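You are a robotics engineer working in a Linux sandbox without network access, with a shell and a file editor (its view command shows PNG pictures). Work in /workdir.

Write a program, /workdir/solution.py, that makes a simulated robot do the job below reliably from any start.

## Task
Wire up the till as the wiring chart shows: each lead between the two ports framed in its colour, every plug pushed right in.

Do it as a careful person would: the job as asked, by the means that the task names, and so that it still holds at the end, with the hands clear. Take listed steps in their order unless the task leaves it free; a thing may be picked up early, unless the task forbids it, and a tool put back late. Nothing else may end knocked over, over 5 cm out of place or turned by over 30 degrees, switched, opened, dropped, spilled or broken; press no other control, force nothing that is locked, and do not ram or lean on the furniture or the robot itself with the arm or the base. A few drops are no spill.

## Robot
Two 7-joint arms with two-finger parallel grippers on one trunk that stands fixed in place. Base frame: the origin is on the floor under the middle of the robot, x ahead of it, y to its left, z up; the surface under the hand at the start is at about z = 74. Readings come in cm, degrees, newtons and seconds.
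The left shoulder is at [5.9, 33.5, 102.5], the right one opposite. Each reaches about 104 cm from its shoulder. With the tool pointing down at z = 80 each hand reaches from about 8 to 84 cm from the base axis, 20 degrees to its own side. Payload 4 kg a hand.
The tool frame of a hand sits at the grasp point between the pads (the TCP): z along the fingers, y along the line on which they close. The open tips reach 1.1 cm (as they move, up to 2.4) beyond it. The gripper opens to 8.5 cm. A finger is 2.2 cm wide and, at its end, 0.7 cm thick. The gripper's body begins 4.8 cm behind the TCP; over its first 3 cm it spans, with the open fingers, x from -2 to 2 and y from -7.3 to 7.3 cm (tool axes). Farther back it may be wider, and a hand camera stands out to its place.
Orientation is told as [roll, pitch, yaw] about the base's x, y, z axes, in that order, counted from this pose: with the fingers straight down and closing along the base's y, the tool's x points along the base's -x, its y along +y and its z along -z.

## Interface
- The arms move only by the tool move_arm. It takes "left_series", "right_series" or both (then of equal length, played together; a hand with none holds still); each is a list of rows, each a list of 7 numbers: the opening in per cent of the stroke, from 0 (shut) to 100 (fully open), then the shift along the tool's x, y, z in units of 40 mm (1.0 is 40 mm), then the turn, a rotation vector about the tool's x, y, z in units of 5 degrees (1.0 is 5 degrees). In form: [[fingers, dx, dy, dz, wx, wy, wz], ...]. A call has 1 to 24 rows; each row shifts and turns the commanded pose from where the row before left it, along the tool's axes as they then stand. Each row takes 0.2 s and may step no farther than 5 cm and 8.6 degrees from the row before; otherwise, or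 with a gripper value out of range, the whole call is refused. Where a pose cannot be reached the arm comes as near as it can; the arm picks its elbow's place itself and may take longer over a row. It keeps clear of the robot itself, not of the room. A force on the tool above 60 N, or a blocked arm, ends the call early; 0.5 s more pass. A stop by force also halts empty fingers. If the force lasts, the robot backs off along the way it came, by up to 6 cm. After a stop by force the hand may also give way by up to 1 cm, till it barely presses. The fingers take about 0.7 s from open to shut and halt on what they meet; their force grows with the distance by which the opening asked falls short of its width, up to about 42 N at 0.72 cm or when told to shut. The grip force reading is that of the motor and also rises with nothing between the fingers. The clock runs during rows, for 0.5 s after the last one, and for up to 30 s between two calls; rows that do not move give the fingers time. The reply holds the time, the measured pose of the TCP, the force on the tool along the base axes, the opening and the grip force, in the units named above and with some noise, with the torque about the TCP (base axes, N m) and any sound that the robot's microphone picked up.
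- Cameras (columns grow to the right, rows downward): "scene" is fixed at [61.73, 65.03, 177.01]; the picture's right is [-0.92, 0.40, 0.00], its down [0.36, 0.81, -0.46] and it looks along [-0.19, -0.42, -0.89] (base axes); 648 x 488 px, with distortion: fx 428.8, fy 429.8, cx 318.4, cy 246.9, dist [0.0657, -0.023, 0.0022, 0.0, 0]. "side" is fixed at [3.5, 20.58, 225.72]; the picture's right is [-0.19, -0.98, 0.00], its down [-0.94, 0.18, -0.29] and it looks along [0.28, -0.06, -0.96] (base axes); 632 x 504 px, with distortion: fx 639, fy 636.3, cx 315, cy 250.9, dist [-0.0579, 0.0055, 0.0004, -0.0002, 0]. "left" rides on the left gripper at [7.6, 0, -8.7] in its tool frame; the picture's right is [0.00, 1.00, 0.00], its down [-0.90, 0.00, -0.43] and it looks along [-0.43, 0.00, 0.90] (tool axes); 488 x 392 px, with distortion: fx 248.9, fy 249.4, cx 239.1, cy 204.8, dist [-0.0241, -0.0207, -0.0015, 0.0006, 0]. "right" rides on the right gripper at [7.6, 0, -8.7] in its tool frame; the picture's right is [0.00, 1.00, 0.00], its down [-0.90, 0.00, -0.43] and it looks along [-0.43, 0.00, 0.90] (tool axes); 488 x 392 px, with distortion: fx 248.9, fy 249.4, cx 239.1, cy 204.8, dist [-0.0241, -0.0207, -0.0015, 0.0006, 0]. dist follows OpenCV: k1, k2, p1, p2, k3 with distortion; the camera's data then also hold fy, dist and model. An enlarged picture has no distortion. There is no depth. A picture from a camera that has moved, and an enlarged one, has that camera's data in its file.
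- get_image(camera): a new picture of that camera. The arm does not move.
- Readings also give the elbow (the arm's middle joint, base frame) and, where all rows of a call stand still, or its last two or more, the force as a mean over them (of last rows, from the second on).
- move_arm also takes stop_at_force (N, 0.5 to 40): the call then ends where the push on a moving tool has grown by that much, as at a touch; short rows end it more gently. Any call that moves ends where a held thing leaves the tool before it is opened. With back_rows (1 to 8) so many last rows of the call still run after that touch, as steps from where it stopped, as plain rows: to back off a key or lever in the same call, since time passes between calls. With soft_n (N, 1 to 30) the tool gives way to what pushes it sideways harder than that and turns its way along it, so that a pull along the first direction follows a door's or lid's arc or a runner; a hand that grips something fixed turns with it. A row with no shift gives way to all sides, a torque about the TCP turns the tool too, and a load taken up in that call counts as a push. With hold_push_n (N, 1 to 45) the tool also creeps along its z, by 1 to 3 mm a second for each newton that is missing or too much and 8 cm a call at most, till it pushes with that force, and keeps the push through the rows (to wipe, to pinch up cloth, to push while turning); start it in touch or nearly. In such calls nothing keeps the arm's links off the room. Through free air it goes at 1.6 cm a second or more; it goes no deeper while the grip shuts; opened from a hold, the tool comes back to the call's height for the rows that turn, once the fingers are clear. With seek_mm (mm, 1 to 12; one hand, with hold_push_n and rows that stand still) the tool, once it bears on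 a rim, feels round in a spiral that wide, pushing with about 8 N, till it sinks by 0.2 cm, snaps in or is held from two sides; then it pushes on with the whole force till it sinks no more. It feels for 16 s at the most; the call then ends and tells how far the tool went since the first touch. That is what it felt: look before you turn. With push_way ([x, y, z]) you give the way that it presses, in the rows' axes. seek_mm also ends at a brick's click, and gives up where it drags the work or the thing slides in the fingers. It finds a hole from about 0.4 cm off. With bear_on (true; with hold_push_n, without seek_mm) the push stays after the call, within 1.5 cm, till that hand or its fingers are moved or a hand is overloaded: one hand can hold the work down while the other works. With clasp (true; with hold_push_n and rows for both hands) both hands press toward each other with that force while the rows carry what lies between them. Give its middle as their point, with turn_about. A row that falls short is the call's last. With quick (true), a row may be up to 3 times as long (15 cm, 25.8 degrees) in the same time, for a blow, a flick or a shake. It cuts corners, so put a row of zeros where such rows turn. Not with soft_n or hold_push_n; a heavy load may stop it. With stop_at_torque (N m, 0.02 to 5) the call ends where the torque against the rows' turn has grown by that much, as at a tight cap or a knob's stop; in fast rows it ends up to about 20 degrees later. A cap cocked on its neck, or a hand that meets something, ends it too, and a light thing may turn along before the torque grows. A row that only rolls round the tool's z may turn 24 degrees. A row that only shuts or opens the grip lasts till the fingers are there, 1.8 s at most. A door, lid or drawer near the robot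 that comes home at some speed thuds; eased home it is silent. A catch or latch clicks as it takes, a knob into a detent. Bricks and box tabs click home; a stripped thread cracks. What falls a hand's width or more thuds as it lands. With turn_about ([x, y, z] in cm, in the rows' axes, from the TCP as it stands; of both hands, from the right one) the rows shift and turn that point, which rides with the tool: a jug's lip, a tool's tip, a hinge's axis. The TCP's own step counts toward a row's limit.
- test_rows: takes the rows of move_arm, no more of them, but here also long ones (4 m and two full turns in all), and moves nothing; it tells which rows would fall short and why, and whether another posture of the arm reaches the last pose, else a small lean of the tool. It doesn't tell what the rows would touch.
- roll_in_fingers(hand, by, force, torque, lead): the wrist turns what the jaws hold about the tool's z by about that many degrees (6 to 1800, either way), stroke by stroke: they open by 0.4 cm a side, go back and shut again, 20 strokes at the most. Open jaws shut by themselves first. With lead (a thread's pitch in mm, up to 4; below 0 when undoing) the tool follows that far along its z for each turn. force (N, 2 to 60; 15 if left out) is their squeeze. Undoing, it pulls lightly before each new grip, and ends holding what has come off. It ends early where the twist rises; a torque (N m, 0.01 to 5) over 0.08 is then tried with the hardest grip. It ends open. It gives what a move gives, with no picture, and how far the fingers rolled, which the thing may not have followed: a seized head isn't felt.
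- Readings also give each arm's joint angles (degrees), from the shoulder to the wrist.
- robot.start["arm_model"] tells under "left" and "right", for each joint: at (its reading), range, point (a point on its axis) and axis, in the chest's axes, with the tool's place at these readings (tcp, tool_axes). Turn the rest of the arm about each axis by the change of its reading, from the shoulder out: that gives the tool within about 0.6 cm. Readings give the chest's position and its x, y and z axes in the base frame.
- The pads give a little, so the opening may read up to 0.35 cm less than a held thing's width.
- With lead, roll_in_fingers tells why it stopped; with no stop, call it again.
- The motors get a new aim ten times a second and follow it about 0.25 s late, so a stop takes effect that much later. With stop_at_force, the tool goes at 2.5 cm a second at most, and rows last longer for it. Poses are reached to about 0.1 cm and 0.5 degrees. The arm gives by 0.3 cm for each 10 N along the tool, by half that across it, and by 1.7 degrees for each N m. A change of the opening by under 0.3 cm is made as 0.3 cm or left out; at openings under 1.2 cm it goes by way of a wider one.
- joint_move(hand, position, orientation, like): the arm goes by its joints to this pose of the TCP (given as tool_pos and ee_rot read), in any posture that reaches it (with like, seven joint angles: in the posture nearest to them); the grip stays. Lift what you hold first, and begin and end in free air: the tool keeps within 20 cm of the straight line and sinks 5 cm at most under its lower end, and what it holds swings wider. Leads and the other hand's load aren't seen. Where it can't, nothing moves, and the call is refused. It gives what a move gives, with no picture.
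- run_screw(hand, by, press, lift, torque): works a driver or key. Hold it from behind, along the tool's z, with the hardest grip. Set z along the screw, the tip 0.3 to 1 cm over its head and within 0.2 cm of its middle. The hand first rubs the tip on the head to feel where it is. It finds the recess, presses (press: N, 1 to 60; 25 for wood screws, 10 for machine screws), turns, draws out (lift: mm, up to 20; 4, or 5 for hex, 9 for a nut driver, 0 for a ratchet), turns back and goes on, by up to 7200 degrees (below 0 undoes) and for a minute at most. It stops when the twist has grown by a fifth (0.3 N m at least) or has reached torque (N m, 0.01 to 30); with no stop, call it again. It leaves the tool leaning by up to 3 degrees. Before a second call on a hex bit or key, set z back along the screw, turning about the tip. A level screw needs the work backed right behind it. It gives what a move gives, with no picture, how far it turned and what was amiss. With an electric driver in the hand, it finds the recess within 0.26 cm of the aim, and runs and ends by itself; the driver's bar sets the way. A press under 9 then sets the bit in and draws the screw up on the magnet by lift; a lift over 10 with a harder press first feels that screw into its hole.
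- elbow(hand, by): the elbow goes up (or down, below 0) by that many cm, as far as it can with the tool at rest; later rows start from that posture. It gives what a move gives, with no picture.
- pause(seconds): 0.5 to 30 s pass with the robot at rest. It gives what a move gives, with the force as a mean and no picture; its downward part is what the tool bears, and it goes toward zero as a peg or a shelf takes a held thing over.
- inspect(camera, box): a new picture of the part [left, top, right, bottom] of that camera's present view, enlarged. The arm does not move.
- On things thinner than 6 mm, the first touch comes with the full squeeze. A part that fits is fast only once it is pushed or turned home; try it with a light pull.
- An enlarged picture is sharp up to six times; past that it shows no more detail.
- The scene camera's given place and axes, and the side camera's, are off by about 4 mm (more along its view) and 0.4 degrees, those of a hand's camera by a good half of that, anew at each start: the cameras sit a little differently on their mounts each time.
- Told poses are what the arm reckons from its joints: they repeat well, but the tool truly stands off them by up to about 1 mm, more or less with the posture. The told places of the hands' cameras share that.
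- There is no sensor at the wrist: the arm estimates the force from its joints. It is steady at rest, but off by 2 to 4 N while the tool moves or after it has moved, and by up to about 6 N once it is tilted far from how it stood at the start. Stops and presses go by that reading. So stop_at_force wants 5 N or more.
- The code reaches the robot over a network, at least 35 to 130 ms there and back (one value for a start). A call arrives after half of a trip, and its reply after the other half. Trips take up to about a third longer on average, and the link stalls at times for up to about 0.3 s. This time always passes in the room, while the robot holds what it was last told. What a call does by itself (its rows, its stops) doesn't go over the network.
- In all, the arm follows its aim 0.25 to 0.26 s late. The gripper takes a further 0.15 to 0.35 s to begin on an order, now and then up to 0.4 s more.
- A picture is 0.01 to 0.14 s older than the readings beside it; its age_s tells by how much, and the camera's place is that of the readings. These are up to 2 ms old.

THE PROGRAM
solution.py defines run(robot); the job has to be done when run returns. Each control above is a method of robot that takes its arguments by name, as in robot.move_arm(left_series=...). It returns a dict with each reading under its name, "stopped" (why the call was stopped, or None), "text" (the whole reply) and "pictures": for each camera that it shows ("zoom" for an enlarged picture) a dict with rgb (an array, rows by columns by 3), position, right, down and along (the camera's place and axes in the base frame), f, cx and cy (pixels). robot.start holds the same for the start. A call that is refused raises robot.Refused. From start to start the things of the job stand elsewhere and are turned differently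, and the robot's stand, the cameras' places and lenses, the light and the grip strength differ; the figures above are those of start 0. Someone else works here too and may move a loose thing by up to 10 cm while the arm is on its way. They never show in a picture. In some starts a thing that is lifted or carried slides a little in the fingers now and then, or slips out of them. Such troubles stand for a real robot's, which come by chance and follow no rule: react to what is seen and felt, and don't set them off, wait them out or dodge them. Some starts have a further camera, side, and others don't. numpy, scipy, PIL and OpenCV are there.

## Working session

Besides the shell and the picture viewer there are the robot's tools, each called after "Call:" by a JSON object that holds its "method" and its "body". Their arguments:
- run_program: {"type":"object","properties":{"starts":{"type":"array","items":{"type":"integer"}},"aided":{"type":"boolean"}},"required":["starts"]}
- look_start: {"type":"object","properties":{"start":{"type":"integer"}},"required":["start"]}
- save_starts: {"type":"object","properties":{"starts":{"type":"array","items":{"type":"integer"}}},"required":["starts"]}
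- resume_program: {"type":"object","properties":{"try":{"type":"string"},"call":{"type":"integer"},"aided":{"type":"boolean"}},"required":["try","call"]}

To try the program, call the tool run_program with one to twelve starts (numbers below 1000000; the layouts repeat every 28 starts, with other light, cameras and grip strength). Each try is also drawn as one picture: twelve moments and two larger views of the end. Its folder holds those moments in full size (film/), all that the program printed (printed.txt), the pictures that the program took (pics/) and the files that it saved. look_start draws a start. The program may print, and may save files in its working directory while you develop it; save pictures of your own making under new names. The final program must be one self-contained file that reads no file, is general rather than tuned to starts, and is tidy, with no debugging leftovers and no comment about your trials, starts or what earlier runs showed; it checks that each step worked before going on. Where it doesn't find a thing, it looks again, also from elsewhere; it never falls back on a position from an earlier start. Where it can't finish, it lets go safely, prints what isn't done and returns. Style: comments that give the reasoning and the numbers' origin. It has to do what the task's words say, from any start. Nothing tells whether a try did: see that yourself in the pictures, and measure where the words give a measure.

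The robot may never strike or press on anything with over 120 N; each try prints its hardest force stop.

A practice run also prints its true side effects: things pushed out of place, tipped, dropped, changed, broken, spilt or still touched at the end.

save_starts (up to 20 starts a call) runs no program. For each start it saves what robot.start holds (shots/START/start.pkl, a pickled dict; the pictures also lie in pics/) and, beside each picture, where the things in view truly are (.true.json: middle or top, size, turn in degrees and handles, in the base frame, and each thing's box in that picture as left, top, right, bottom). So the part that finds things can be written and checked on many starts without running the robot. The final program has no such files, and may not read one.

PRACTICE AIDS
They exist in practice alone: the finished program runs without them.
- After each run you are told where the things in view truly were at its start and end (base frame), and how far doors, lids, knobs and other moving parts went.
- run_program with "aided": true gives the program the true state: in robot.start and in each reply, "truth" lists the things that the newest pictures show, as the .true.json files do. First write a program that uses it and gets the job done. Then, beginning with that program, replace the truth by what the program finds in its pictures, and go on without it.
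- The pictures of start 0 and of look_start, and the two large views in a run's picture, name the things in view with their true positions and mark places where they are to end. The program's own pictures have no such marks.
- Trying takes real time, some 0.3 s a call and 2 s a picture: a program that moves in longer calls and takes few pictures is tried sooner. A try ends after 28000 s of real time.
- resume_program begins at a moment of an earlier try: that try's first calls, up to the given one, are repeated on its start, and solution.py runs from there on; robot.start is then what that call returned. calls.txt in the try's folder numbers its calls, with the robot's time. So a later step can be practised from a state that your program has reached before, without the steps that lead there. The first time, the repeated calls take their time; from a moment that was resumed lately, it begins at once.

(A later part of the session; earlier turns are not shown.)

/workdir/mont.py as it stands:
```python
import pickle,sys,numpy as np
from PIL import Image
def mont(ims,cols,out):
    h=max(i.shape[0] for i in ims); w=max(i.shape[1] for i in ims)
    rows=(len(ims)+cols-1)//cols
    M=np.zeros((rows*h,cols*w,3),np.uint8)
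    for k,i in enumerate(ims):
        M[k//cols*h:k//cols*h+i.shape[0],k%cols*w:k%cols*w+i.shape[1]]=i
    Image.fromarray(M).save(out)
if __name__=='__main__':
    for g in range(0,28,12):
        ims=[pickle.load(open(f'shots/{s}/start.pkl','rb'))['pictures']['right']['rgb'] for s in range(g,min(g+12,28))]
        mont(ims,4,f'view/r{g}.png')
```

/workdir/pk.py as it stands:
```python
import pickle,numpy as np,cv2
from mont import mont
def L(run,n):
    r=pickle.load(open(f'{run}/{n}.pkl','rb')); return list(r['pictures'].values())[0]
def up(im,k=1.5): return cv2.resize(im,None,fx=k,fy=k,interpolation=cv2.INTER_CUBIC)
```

View /workdir/start0/pics/000_scene.png

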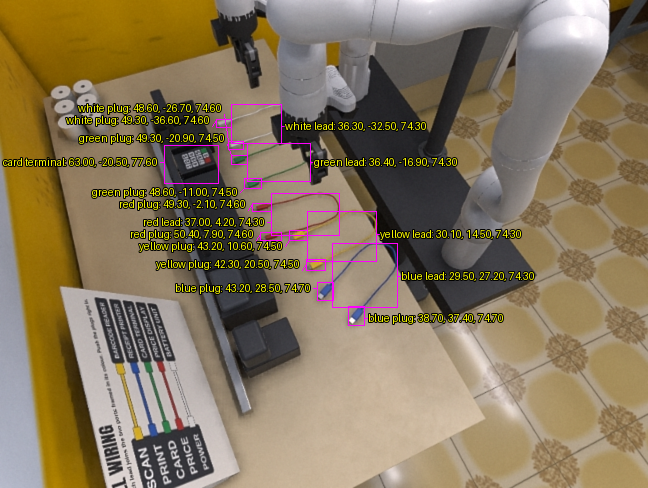

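View /workdir/start0/pics/000_side.png

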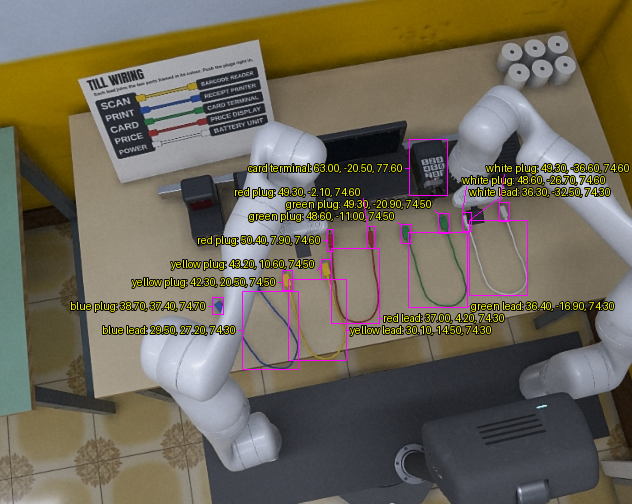

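```bash
cd /workdir; cat > v1.py <<'E'
from pk import *
ims=[]
for s in (5,9,43):
    for h in('left','right'):
        ims.append(up(L(f'runs/008_start{s}',f'{h}_s')['rgb'],1.4))
mont(ims,2,'view/a.png')
ims=[L('runs/004_start0',n)['rgb'] for n in 'bat_a price_a card_a tw_a tr_a tg_a tb_a ty_a print_a scan_a'.split()]
mont(ims,4,'view/b.png')
E
python v1.py; cat shots/0/pics/000_right.true.json | head -60; ls runs/004_start0 runs/008_start5
```

```text
{"time_s": 0.0, "things": [{"name": "yellow lead", "centre": [30.1, 14.5, 74.3], "corners": [[40.8, 10.4, 74.5], [40.0, 20.3, 74.5], [23.2, 17.5, 74.2], [23.6, 10.8, 74.2]], "top_z": 74.6, "box": [378, -24, 467, 119]}, {"name": "yellow plug", "centre": [43.2, 10.6, 74.5], "size": [1.8, 1.1, 5.1], "yaw": -87.0, "tilt": 90, "foot_top_z": [74.0, 75.1], "box": [376, 115, 392, 147]}, {"name": "yellow plug", "centre": [42.3, 20.5, 74.5], "size": [1.8, 1.1, 5.1], "yaw": -85.0, "tilt": 90, "foot_top_z": [74.0, 75.1], "box": [431, 111, 449, 142]}, {"name": "blue lead", "centre": [29.5, 27.2, 74.3], "corners": [[40.9, 27.4, 74.7], [36.4, 36.3, 74.7], [21.7, 26.1, 74.2], [25.2, 21.1, 74.2]], "top_z": 74.7, "box": [452, -13, 530, 126]}, {"name": "blue plug", "centre": [43.2, 28.5, 74.7], "size": [1.7, 1.4, 5.5], "yaw": -63.0, "tilt": 90, "foot_top_z": [74.0, 75.4], "box": [472, 118, 487, 149]}, {"name": "blue plug", "centre": [38.7, 37.4, 74.7], "size": [1.7, 1.4, 5.5], "yaw": -63.0, "tilt": 90, "foot_top_z": [74.0, 75.4], "box": [517, 96, 533, 129]}, {"name": "green lead", "centre": [36.4, -16.9, 74.3], "corners": [[47.0, -21.1, 74.5], [46.2, -11.1, 74.5], [29.6, -13.9, 74.2], [29.9, -21.1, 74.2]], "top_z": 74.6, "box": [186, 26, 258, 152]}, {"name": "green plug", "centre": [48.6, -11.0, 74.5], "size": [1.8, 1.1, 5.1], "yaw": -86.0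, "tilt": 90, "foot_top_z": [74.0, 75.1], "box": [252, 147, 263, 175]}, {"name": "green plug", "centre": [49.3, -20.9, 74.5], "size": [1.8, 1.1, 5.1], "yaw": -86.0, "tilt": 90, "foot_top_z": [74.0, 75.1], "box": [196, 152, 209, 179]}, {"name": "red lead", "centre": [37.0, 4.2, 74.3], "corners": [[47.8, 8.2, 74.6], [30.3, 8.3, 74.2], [29.4, 2.0, 74.2], [46.7, -1.8, 74.6]], "top_z": 74.6, "box": [309, 30, 393, 157]}, {"name": "red plug", "centre": [50.4, 7.9, 74.6], "size": [1.2, 1.2, 5.6], "yaw": -96.0, "tilt": 90, "foot_top_z": [74.0, 75.2], "box": [354, 156, 368, 186]}, {"name": "red plug", "centre": [49.3, -2.1, 74.6], "size": [1.2, 1.2, 5.6], "yaw": -96.0, "tilt": 90, "foot_top_z": [74.0, 75.2], "box": [302, 149, 313, 180]}, {"name": "white lead", "centre": [36.3, -32.5, 74.3], "corners": [[46.9, -36.8, 74.6], [46.2, -26.8, 74.6], [29.5, -29.5, 74.2], [29.8, -36.7, 74.2]], "top_z": 74.7, "box": [87, 27, 170, 152]}, {"name": "white plug", "centre": [48.6, -26.7, 74.6], "size": [1.3, 1.3, 5.2], "yaw": -86.0, "tilt": 90, "foot_top_z": [74.0, 75.3], "box": [165, 147, 176, 175]}, {"name": "white plug", "centre": [49.3, -36.6, 74.6], "size": [1.3, 1.3, 5.2], "yaw": -86.0, "tilt": 90, "foot_top_z": [74.0, 75.3], "box": [110, 151, 124, 179]}, {"name": "card terminal", "centre": [63.0, -20.5, 77.6], "size": [7.6, 13.0, 7.2], "yaw": -90.0, "tilt": 0, "foot_top_z": [74.0, 81.2], "box": [181, 201, 228, 277]}]}runs/004_start0:
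b_top.pkl
bat_a.pkl
bat_b.pkl
calls.txt
card_a.pkl
card_b.pkl
film
film.png
g_side.pkl
g_top.pkl
pics
price_a.pkl
price_b.pkl
print_a.pkl
print_b.pkl
printed.txt
r_top.pkl
rail.pkl
rail2.pkl
scan_a.pkl
scan_b.pkl
side0.pkl
solution.py
tb_a.pkl
tg_a.pkl
tg_b.pkl
tr_a.pkl
tw_a.pkl
ty_a.pkl
w_side.pkl
w_top.pkl
y_top.pkl

runs/008_start5:
calls.txt
film
film.png
left_f.pkl
left_f0.pkl
left_s.pkl
left_s0.pkl
left_s1.pkl
left_s2.pkl
left_state.pkl
left_t.pkl
pics
printed.txt
right_f.pkl
right_f0.pkl
right_s.pkl
right_s0.pkl
right_s1.pkl
right_s2.pkl
right_state.pkl
right_t.pkl
solution.py
```

View /workdir/view/a.png

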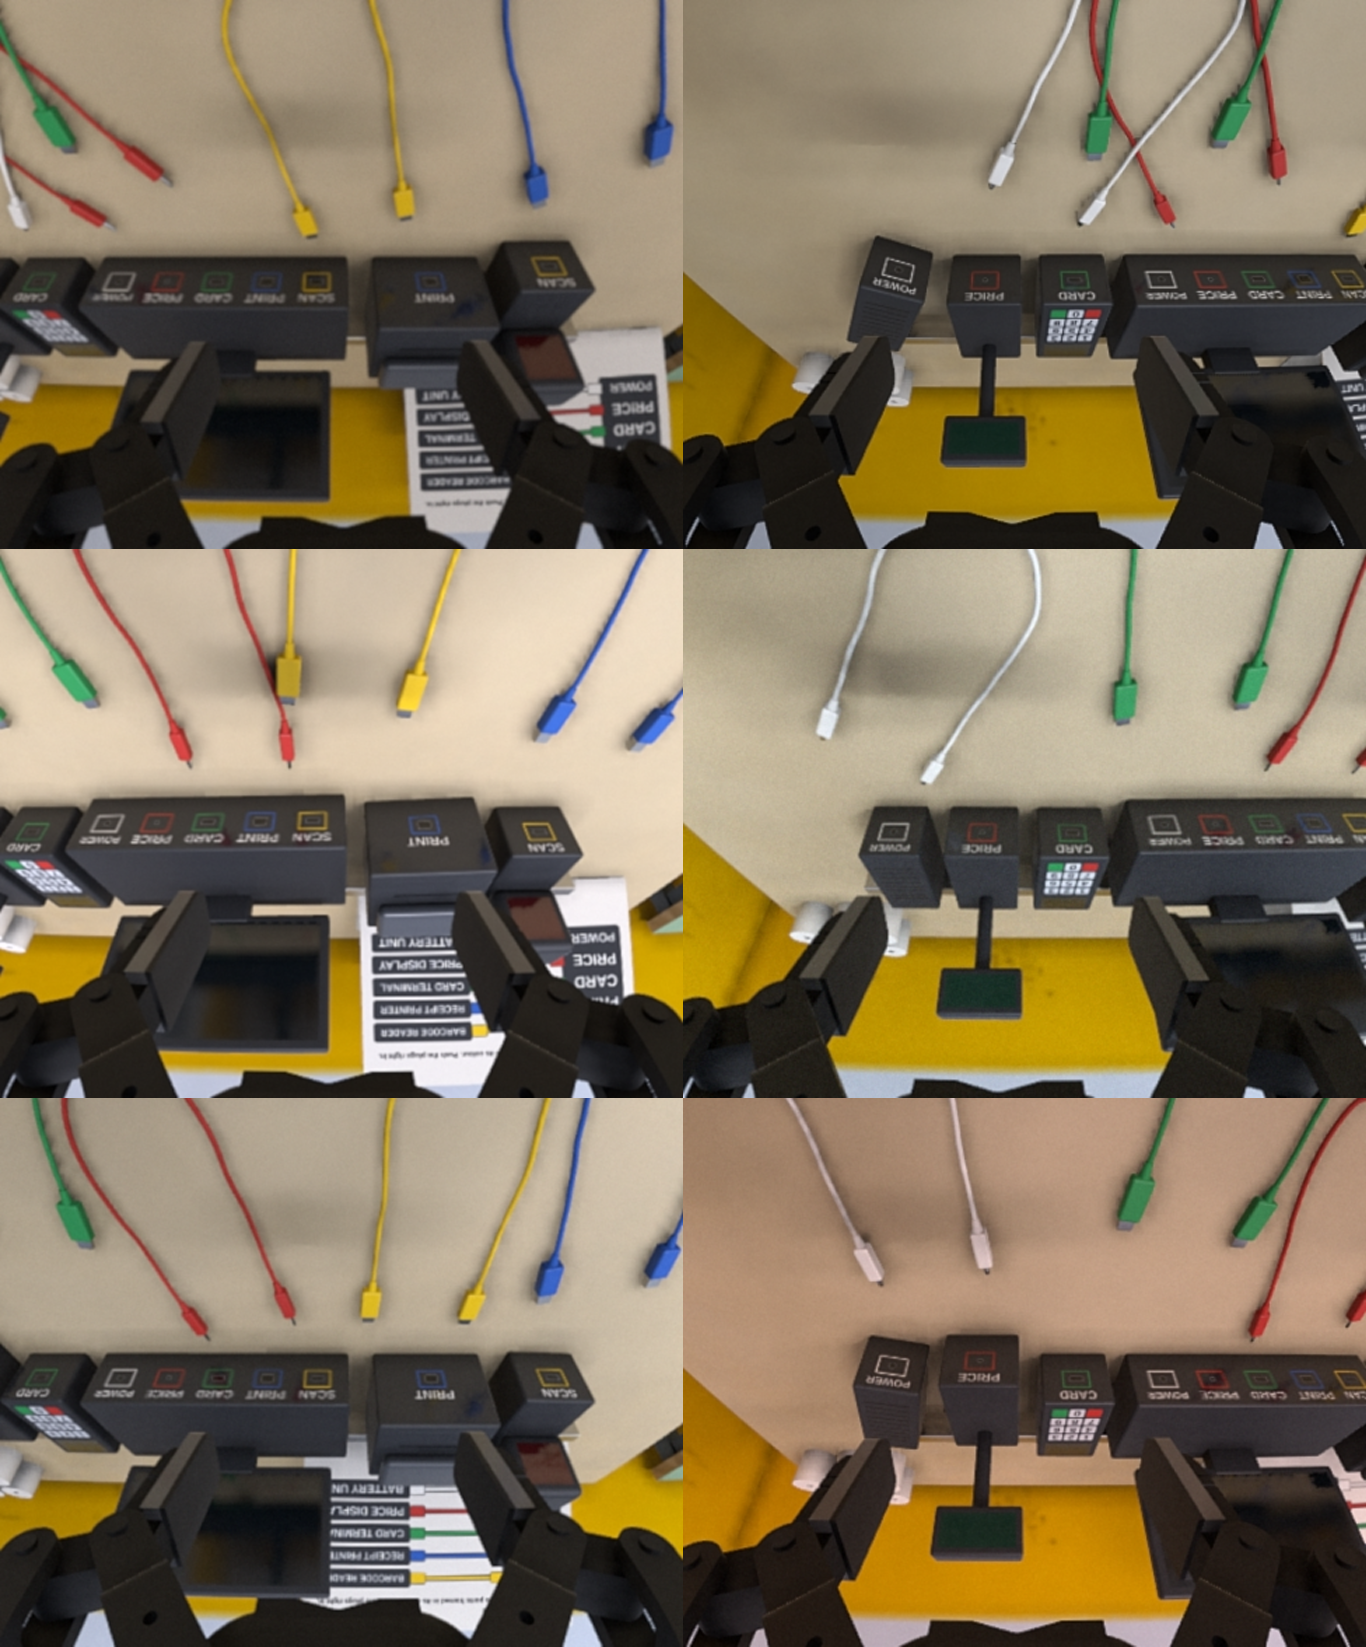

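View /workdir/view/b.png

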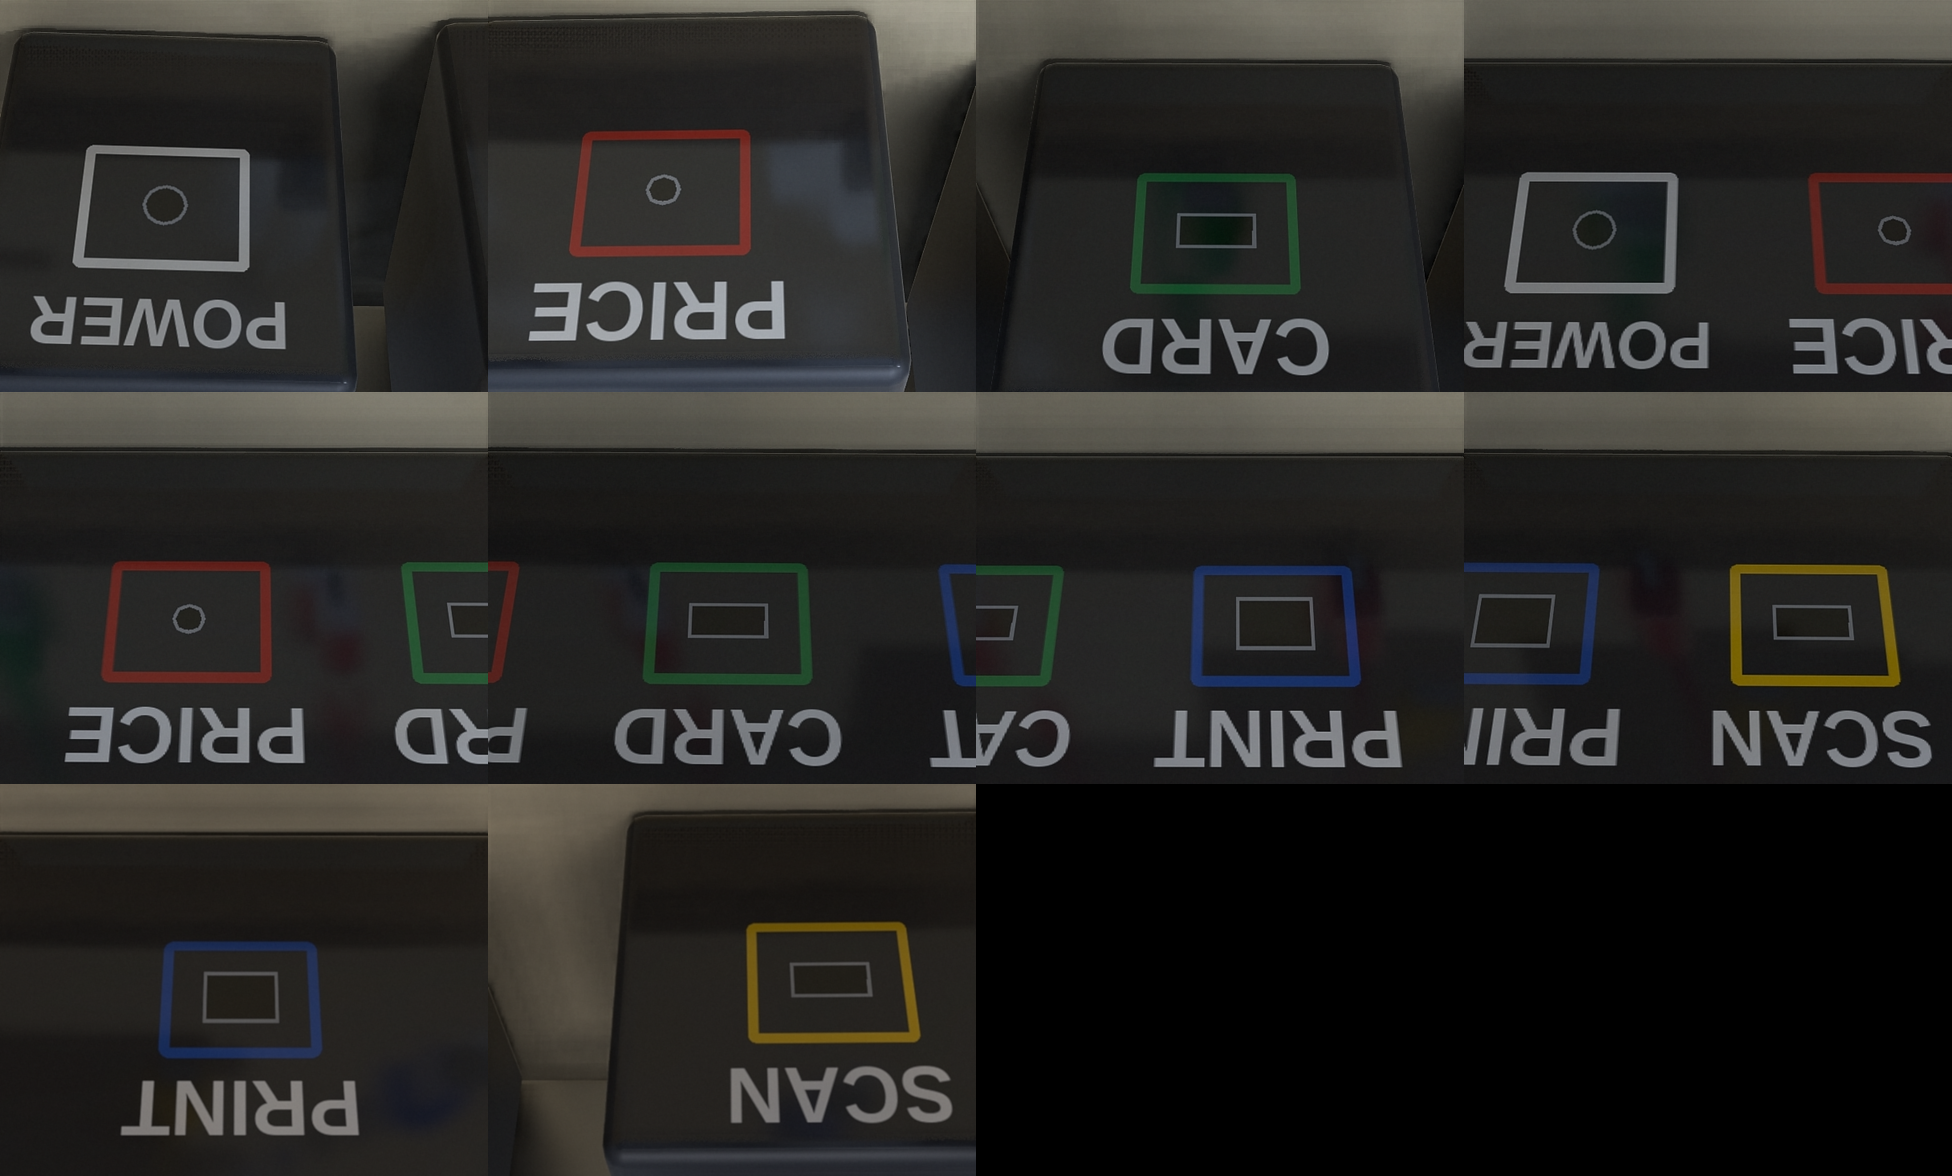

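```bash
cd /workdir; ls runs/005_start0 runs/006_start0 runs/007_start0 runs/009_start0; cat > v1.py <<'E'
from pk import *
import glob,os
ims=[]
for r in ('005_start0','007_start0'):
    for f in sorted(glob.glob(f'runs/{r}/*.pkl')):
        n=os.path.basename(f)[:-4]
        im=L('runs/'+r,n)['rgb'].copy(); cv2.putText(im,r[:3]+n,(5,20),0,.7,(255,0,255),2); ims.append(im)
mont(ims[:16],4,'view/a.png')
ims=[]
for s in (5,9,43,57):
    for h in('left','right'):
        ims.append(L(f'runs/008_start{s}',f'{h}_f')['rgb'])
mont(ims,4,'view/b.png')
E
python v1.py; cat runs/005_start0/solution.py | tail -50
```

```text
runs/005_start0:
at.pkl
atz.pkl
calls.txt
down.pkl
film
film.png
g0.pkl
g20.pkl
g40.pkl
held0.pkl
pics
pre.pkl
printed.txt
sc.pkl
solution.py

runs/006_start0:
calls.txt
film
film.png
pics
printed.txt
solution.py
top.pkl
top2.pkl
z0.pkl
z12.pkl
z5.pkl
zend.pkl
zopen.pkl
ztop.pkl

runs/007_start0:
calls.txt
film
film.png
pics
printed.txt
solution.py
top.pkl
top2.pkl
z0.pkl
z12.pkl
z5.pkl
zend.pkl
zopen.pkl
ztop.pkl

runs/009_start0:
calls.txt
film
film.png
pics
printed.txt
solution.py
z0.pkl
    def say(s,h,tag):
        L=s.last
        print(tag,h,'t',L['time'],L[h+'_tool_pos'],L[h+'_ee_rot'],'F',L[h+'_force'],'T',L[h+'_wrist_torque'],'gap',L[h+'_finger_gap'],L[h+'_grasp_force'],'stop',L['stopped'])
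    def pic(s,h,name,box=None):
        r=s.r.get_image(camera=h) if box is None else s.r.inspect(camera=h,box=box)
        pickle.dump(r,open(name+'.pkl','wb'))
        return r
def proj(c,P):
    d=np.array(P)-c['position']; z=d@c['along']
    return c['cx']+c['f']*(d@c['right'])/z, c['cy']+c['f']*(d@c['down'])/z
def zoom(b,h,P,name,k=6):
    p,R=b.pose(h)
    c=dict(position=p+R@[7.6,0,-8.7],right=R@[0,1,0],down=R@[-.902,0,-.431],along=R@[-.431,0,.902],f=248.9,cx=239.1,cy=204.8)
    u,v=proj(c,P); w,hh=244/k,196/k
    u=min(max(u,w),488-w); v=min(max(v,hh),392-hh)
    return b.pic(h,name,[int(u-w),int(v-hh),int(u+w),int(v+hh)])
def raw(b,h,rows,tag='raw',**kw):
    b.last=b.r.move_arm(**{h+'_series':[[float(x) for x in r] for r in rows]},**kw); b.say(h,tag); return b.last
def run(robot):
    b=Bot(robot); h='right'
    b.go('left',[45,28,108],rpy(0,0,0))
    b.go(h,[50,-6.5,82],rpy(0,-15,0))
    for i in range(3): raw(b,h,[[100,0,0,0,0,0,0]],'zero')
    for i in range(5): raw(b,h,[[100,0,0.005,0,0,0,0]],'y+0.02')
    for i in range(4): raw(b,h,[[100,0,-0.0125,0,0,0,0]],'y-0.05')
    for i in range(4): raw(b,h,[[100,0,0,0.0125,0,0,0]],'z+0.05')
    for i in range(4): raw(b,h,[[100,0,0,0,0,0,0.04]],'wz+0.2')
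    for i in range(4): raw(b,h,[[100,0,0,0,0,0.04,0]],'wy+0.2')
    for g in (60,40,30,20,10,0,28):
        raw(b,h,[[g,0,0,0,0,0,0]],'grip%d'%g)
        if g in (40,20,0): b.pic(h,'g%d'%g)
    b.grip[h]=28
    b.go(h,[50,-6.5,78],rpy(0,-15,0))
    r=b.go(h,[50,-6.5,75],rpy(0,-15,0),step=0.15,stop_at_force=6); print(r['text'])
    raw(b,h,[[28,0,0,0,0,0,0]]*3,'zero')
    b.go(h,[50,-6.5,78],rpy(0,0,0))
    r=b.go(h,[50,-6.5,75],rpy(0,0,0),step=0.15,stop_at_force=6)
    b.go(h,[50,-6.5,78],rpy(0,-15,0),grip=15)
    r=b.go(h,[50,-6.5,75],rpy(0,-15,0),step=0.15,stop_at_force=6)
    b.go(h,[50,-6.5,80],rpy(0,-15,0),grip=32)
    b.go(h,[47.2,-11.1,80],rpy(0,-15,4))
    b.pic(h,'pre')
    b.go(h,[47.2,-11.1,76.7],rpy(0,-15,4),step=1)
    b.pic(h,'down')
    raw(b,h,[[0,0,0,0,0,0,0]],'close'); b.grip[h]=0
    zoom(b,h,(48.6,-11,74.5),'held0',3)
    b.go(h,[47.2,-11.1,80.5],rpy(0,-15,4),step=1)
    b.go(h,[50,0,80.5],rpy(0,-15,0),step=1.5)
    b.pic(h,'at'); zoom(b,h,(53,0,78.3),'atz',3)
    b.pic('scene','sc')
```

View /workdir/view/a.png

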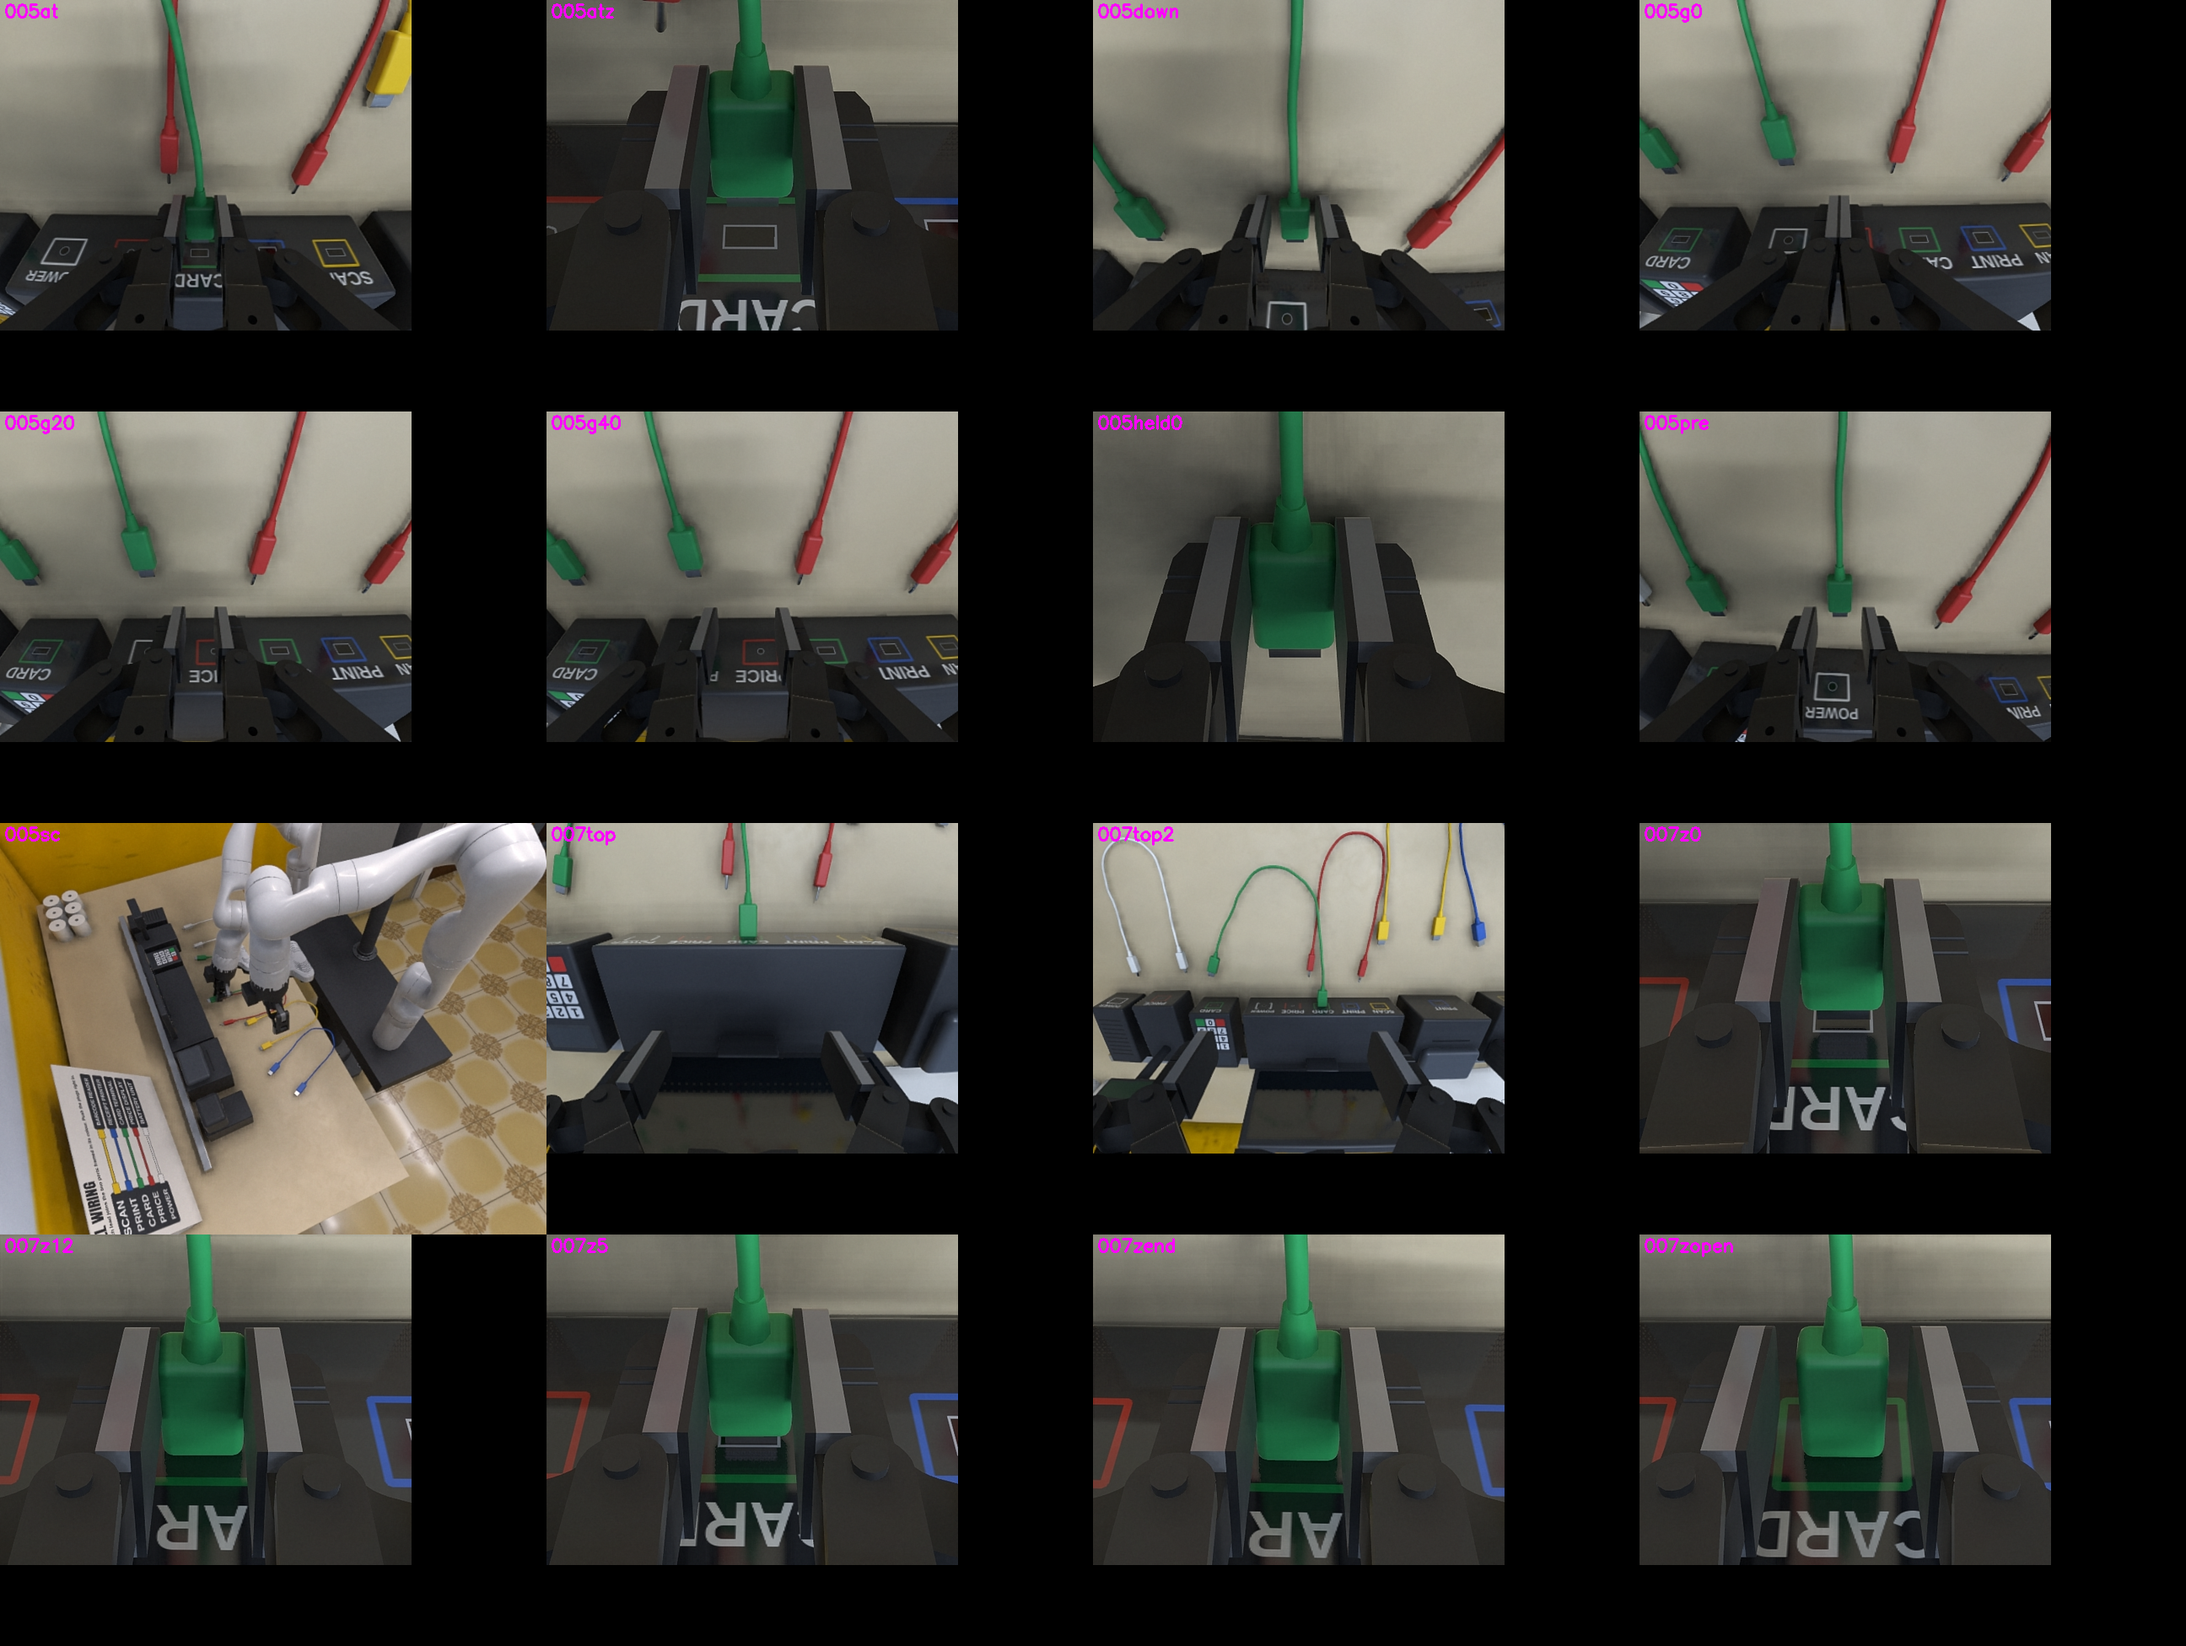

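View /workdir/view/b.png

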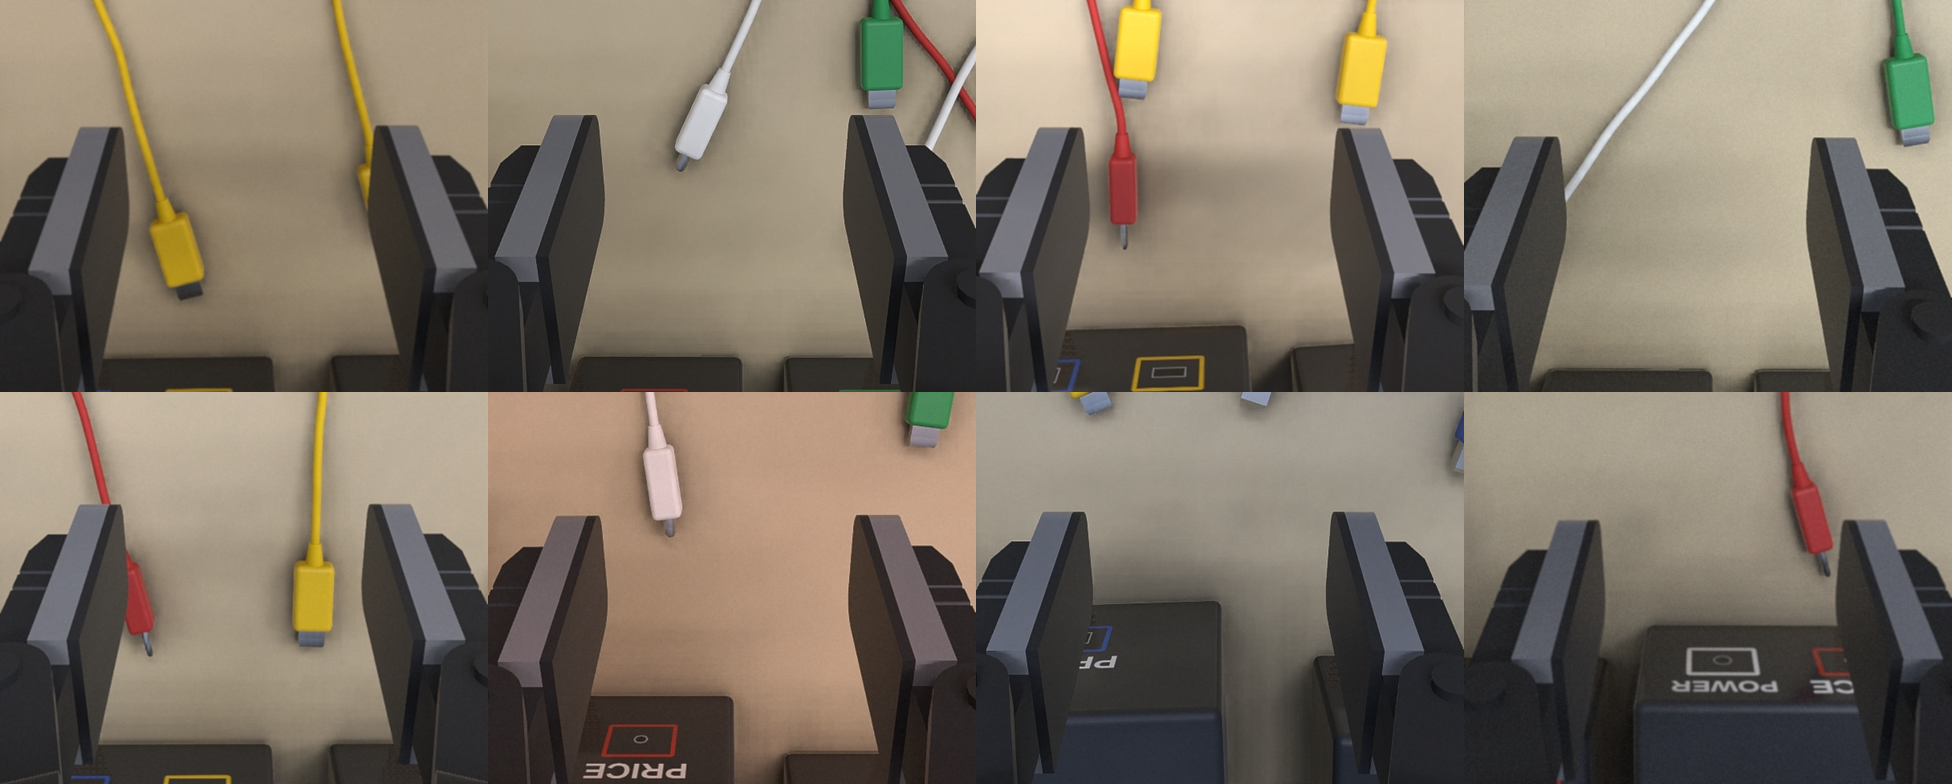

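```bash
cd /workdir; cat > r1.py <<'E'
import pickle,json,glob,numpy as np
for s in range(28):
    d=pickle.load(open(f'shots/{s}/start.pkl','rb'))
    if s==0:
        for h in('left','right'):
            m=d['arm_model'][h]
            for k in m: print(h,k,np.round(m[k],2).tolist())
        print(d.keys())
    T={}
    for f in glob.glob(f'shots/{s}/pics/*.true.json'):
        for t in json.load(open(f))['things']:
            T[(t['name'],tuple(t['centre']))]=t
    pl=sorted([t for t in T.values() if 'plug' in t['name']],key=lambda t:t['centre'][1])
    ot=[t for t in T.values() if 'plug' not in t['name'] and 'lead' not in t['name']]
    print(s,[(t['name'][:4],t['centre'][:2],t['yaw']) for t in ot],' '.join('%s(%.0f,%.0f,%.0f)'%(t['name'][0],*t['centre'][:2],t['yaw']+90) for t in pl), np.round(d['left_joint angles']).astype(int)[[0,6]],np.round(d['right_joint angles']).astype(int)[[0,6]])
E
python r1.py; sed -n 1,32p runs/005_start0/printed.txt | cut -c1-110
```

```text
left at [-7.48, 16.15, -43.2, 76.55, 10.97, 91.31, 145.68]
left range [[-175.0, 175.0], [-126.0, 126.0], [-175.0, 175.0], [2.0, 145.0], [-175.0, 175.0], [-117.0, 117.0], [-175.0, 175.0]]
left point [[6.0, 33.0, -12.84], [5.93, 33.53, 0.0], [11.65, 34.93, 20.21], [17.1, 35.17, 40.54], [33.96, 22.92, 41.2], [42.7, 16.94, 41.48], [42.73, 16.89, 24.73]]
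left axis [[0.0, 0.0, -1.0], [-0.13, 0.99, 0.0], [0.28, 0.04, 0.96], [0.56, 0.81, -0.19], [0.83, -0.56, 0.03], [0.56, 0.83, -0.0], [0.0, -0.0, -1.0]]
go left t 1.1 [44.96, 28.07, 108.04] [-0.3, -0.1, 0.0] F [-0.9, 0.0, -0.6] T [-0.08, -0.21, -0.1] gap 8.51 0.1
go right t 3.2 [50.0, -6.53, 81.99] [-0.1, -15.0, -0.2] F [0.1, -0.8, -0.7] T [0.03, -0.14, 0.03] gap 8.51 0.0
zero right t 4.0 [49.99, -6.53, 81.98] [-0.1, -15.0, -0.2] F [0.0, -0.8, -0.8] T [0.03, -0.15, 0.05] gap 8.51 
zero right t 4.7 [49.99, -6.53, 81.98] [-0.1, -15.0, -0.2] F [0.0, -0.8, -0.8] T [0.02, -0.14, 0.04] gap 8.51 
zero right t 5.5 [49.99, -6.53, 81.97] [-0.1, -15.0, -0.2] F [0.1, -0.8, -0.8] T [0.03, -0.13, 0.04] gap 8.51 
y+0.02 right t 6.2 [49.99, -6.54, 81.98] [-0.1, -15.0, -0.2] F [0.1, -0.7, -0.8] T [0.02, -0.15, 0.04] gap 8.5
y+0.02 right t 6.9 [50.03, -6.44, 81.99] [-0.1, -15.0, -0.2] F [0.5, -0.3, 0.0] T [-0.09, -0.13, 0.01] gap 8.5
y+0.02 right t 7.7 [50.03, -6.45, 81.98] [-0.1, -15.0, -0.2] F [0.5, -0.3, 0.0] T [-0.1, -0.13, 0.0] gap 8.51 
y+0.02 right t 8.4 [50.03, -6.45, 81.99] [-0.1, -15.0, -0.2] F [0.5, -0.3, 0.0] T [-0.1, -0.13, 0.0] gap 8.51 
y+0.02 right t 9.1 [50.03, -6.45, 81.99] [-0.1, -15.0, -0.2] F [0.5, -0.3, 0.0] T [-0.1, -0.13, 0.0] gap 8.51 
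y-0.05 right t 9.9 [50.03, -6.45, 81.99] [-0.1, -15.0, -0.2] F [0.4, -0.3, 0.0] T [-0.09, -0.14, 0.0] gap 8.51
y-0.05 right t 10.6 [50.01, -6.54, 81.97] [-0.1, -15.0, -0.2] F [-0.3, 0.3, -0.1] T [-0.08, -0.21, -0.09] gap 
y-0.05 right t 11.3 [50.0, -6.53, 81.98] [-0.1, -15.0, -0.2] F [-0.3, 0.4, -0.1] T [-0.09, -0.21, -0.09] gap 8
y-0.05 right t 12.1 [50.05, -6.69, 81.96] [-0.1, -15.0, -0.2] F [0.4, 0.6, 0.0] T [-0.14, -0.09, -0.05] gap 8.
z+0.05 right t 12.8 [50.01, -6.57, 81.99] [-0.1, -15.0, -0.2] F [0.9, 0.2, 0.8] T [-0.03, -0.01, -0.15] gap 8.
z+0.05 right t 13.6 [50.0, -6.58, 81.89] [-0.1, -15.0, -0.2] F [0.9, -0.6, 0.5] T [0.07, 0.07, -0.14] gap 8.51
z+0.05 right t 14.3 [50.0, -6.58, 81.89] [-0.1, -15.0, -0.2] F [1.0, -0.6, 0.4] T [0.05, 0.07, -0.13] gap 8.51
z+0.05 right t 15.0 [50.1, -6.63, 81.79] [-0.1, -15.0, -0.2] F [1.0, 0.7, 1.1] T [-0.09, 0.09, -0.17] gap 8.51
wz+0.2 right t 15.8 [50.09, -6.62, 81.8] [-0.1, -15.0, -0.2] F [0.9, 0.7, 1.1] T [-0.08, 0.08, -0.18] gap 8.51
wz+0.2 right t 16.5 [50.09, -6.62, 81.8] [-0.1, -15.0, -0.2] F [1.0, 0.6, 1.1] T [-0.07, 0.1, -0.17] gap 8.51 
wz+0.2 right t 17.3 [50.09, -6.61, 81.8] [-0.1, -15.0, -0.7] F [0.5, -0.1, 0.9] T [0.02, 0.09, -0.13] gap 8.51
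wz+0.2 right t 18.0 [50.09, -6.62, 81.8] [-0.1, -15.0, -0.7] F [0.5, -0.2, 0.9] T [0.03, 0.08, -0.13] gap 8.51
wy+0.2 right t 18.7 [50.09, -6.62, 81.8] [-0.1, -15.0, -0.7] F [0.5, -0.1, 0.9] T [0.02, 0.09, -0.13] gap 8.51
wy+0.2 right t 19.5 [50.11, -6.63, 81.8] [0.1, -14.6, -0.8] F [1.0, 0.1, -0.1] T [-0.06, 0.07, -0.08] gap 8.51
wy+0.2 right t 20.2 [50.1, -6.62, 81.8] [0.1, -14.6, -0.7] F [0.9, 0.1, -0.1] T [-0.07, 0.07, -0.07] gap 8.51 
wy+0.2 right t 20.9 [50.1, -6.59, 81.81] [0.4, -14.1, -0.8] F [1.5, 0.3, -0.2] T [-0.08, 0.14, -0.04] gap 8.51
grip60 right t 22.1 [50.1, -6.6, 81.81] [0.4, -14.1, -0.8] F [1.6, 0.2, -0.2] T [-0.08, 0.15, -0.04] gap 5.12 
grip40 right t 23.2 [50.1, -6.6, 81.81] [0.4, -14.1, -0.8] F [1.5, 0.2, -0.2] T [-0.08, 0.14, -0.04] gap 3.46 
grip30 right t 24.4 [50.1, -6.6, 81.81] [0.4, -14.1, -0.8] F [1.5, 0.1, -0.2] T [-0.07, 0.14, -0.03] gap 2.53 
grip20 right t 25.6 [50.1, -6.6, 81.81] [0.4, -14.1, -0.8] F [1.5, 0.2, -0.2] T [-0.06, 0.14, -0.04] gap 1.73 
grip10 right t 26.7 [50.1, -6.6, 81.81] [0.4, -14.1, -0.8] F [1.4, 0.1, -0.2] T [-0.06, 0.13, -0.04] gap 0.83 
grip0 right t 27.7 [50.1, -6.6, 81.81] [0.4, -14.1, -0.8] F [1.4, 0.2, -0.2] T [-0.07, 0.12, -0.03] gap 0.0 33Traceback (most recent call last):
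  File "/workdir/r1.py", line 7, in <module>
    for k in m: print(h,k,np.round(m[k],2).tolist())
                          ~~~~~~~~^^^^^^^^
    return _wrapfunc(a, 'round', decimals=decimals, out=out)
    return _wrapit(obj, method, *args, **kwds)
    result = getattr(arr, method)(*args, **kwds)
numpy._core._exceptions._UFuncOutputCastingError: Cannot cast ufunc 'multiply' output from dtype('float64') to dtype('bool') with casting rule 'same_kind'
```

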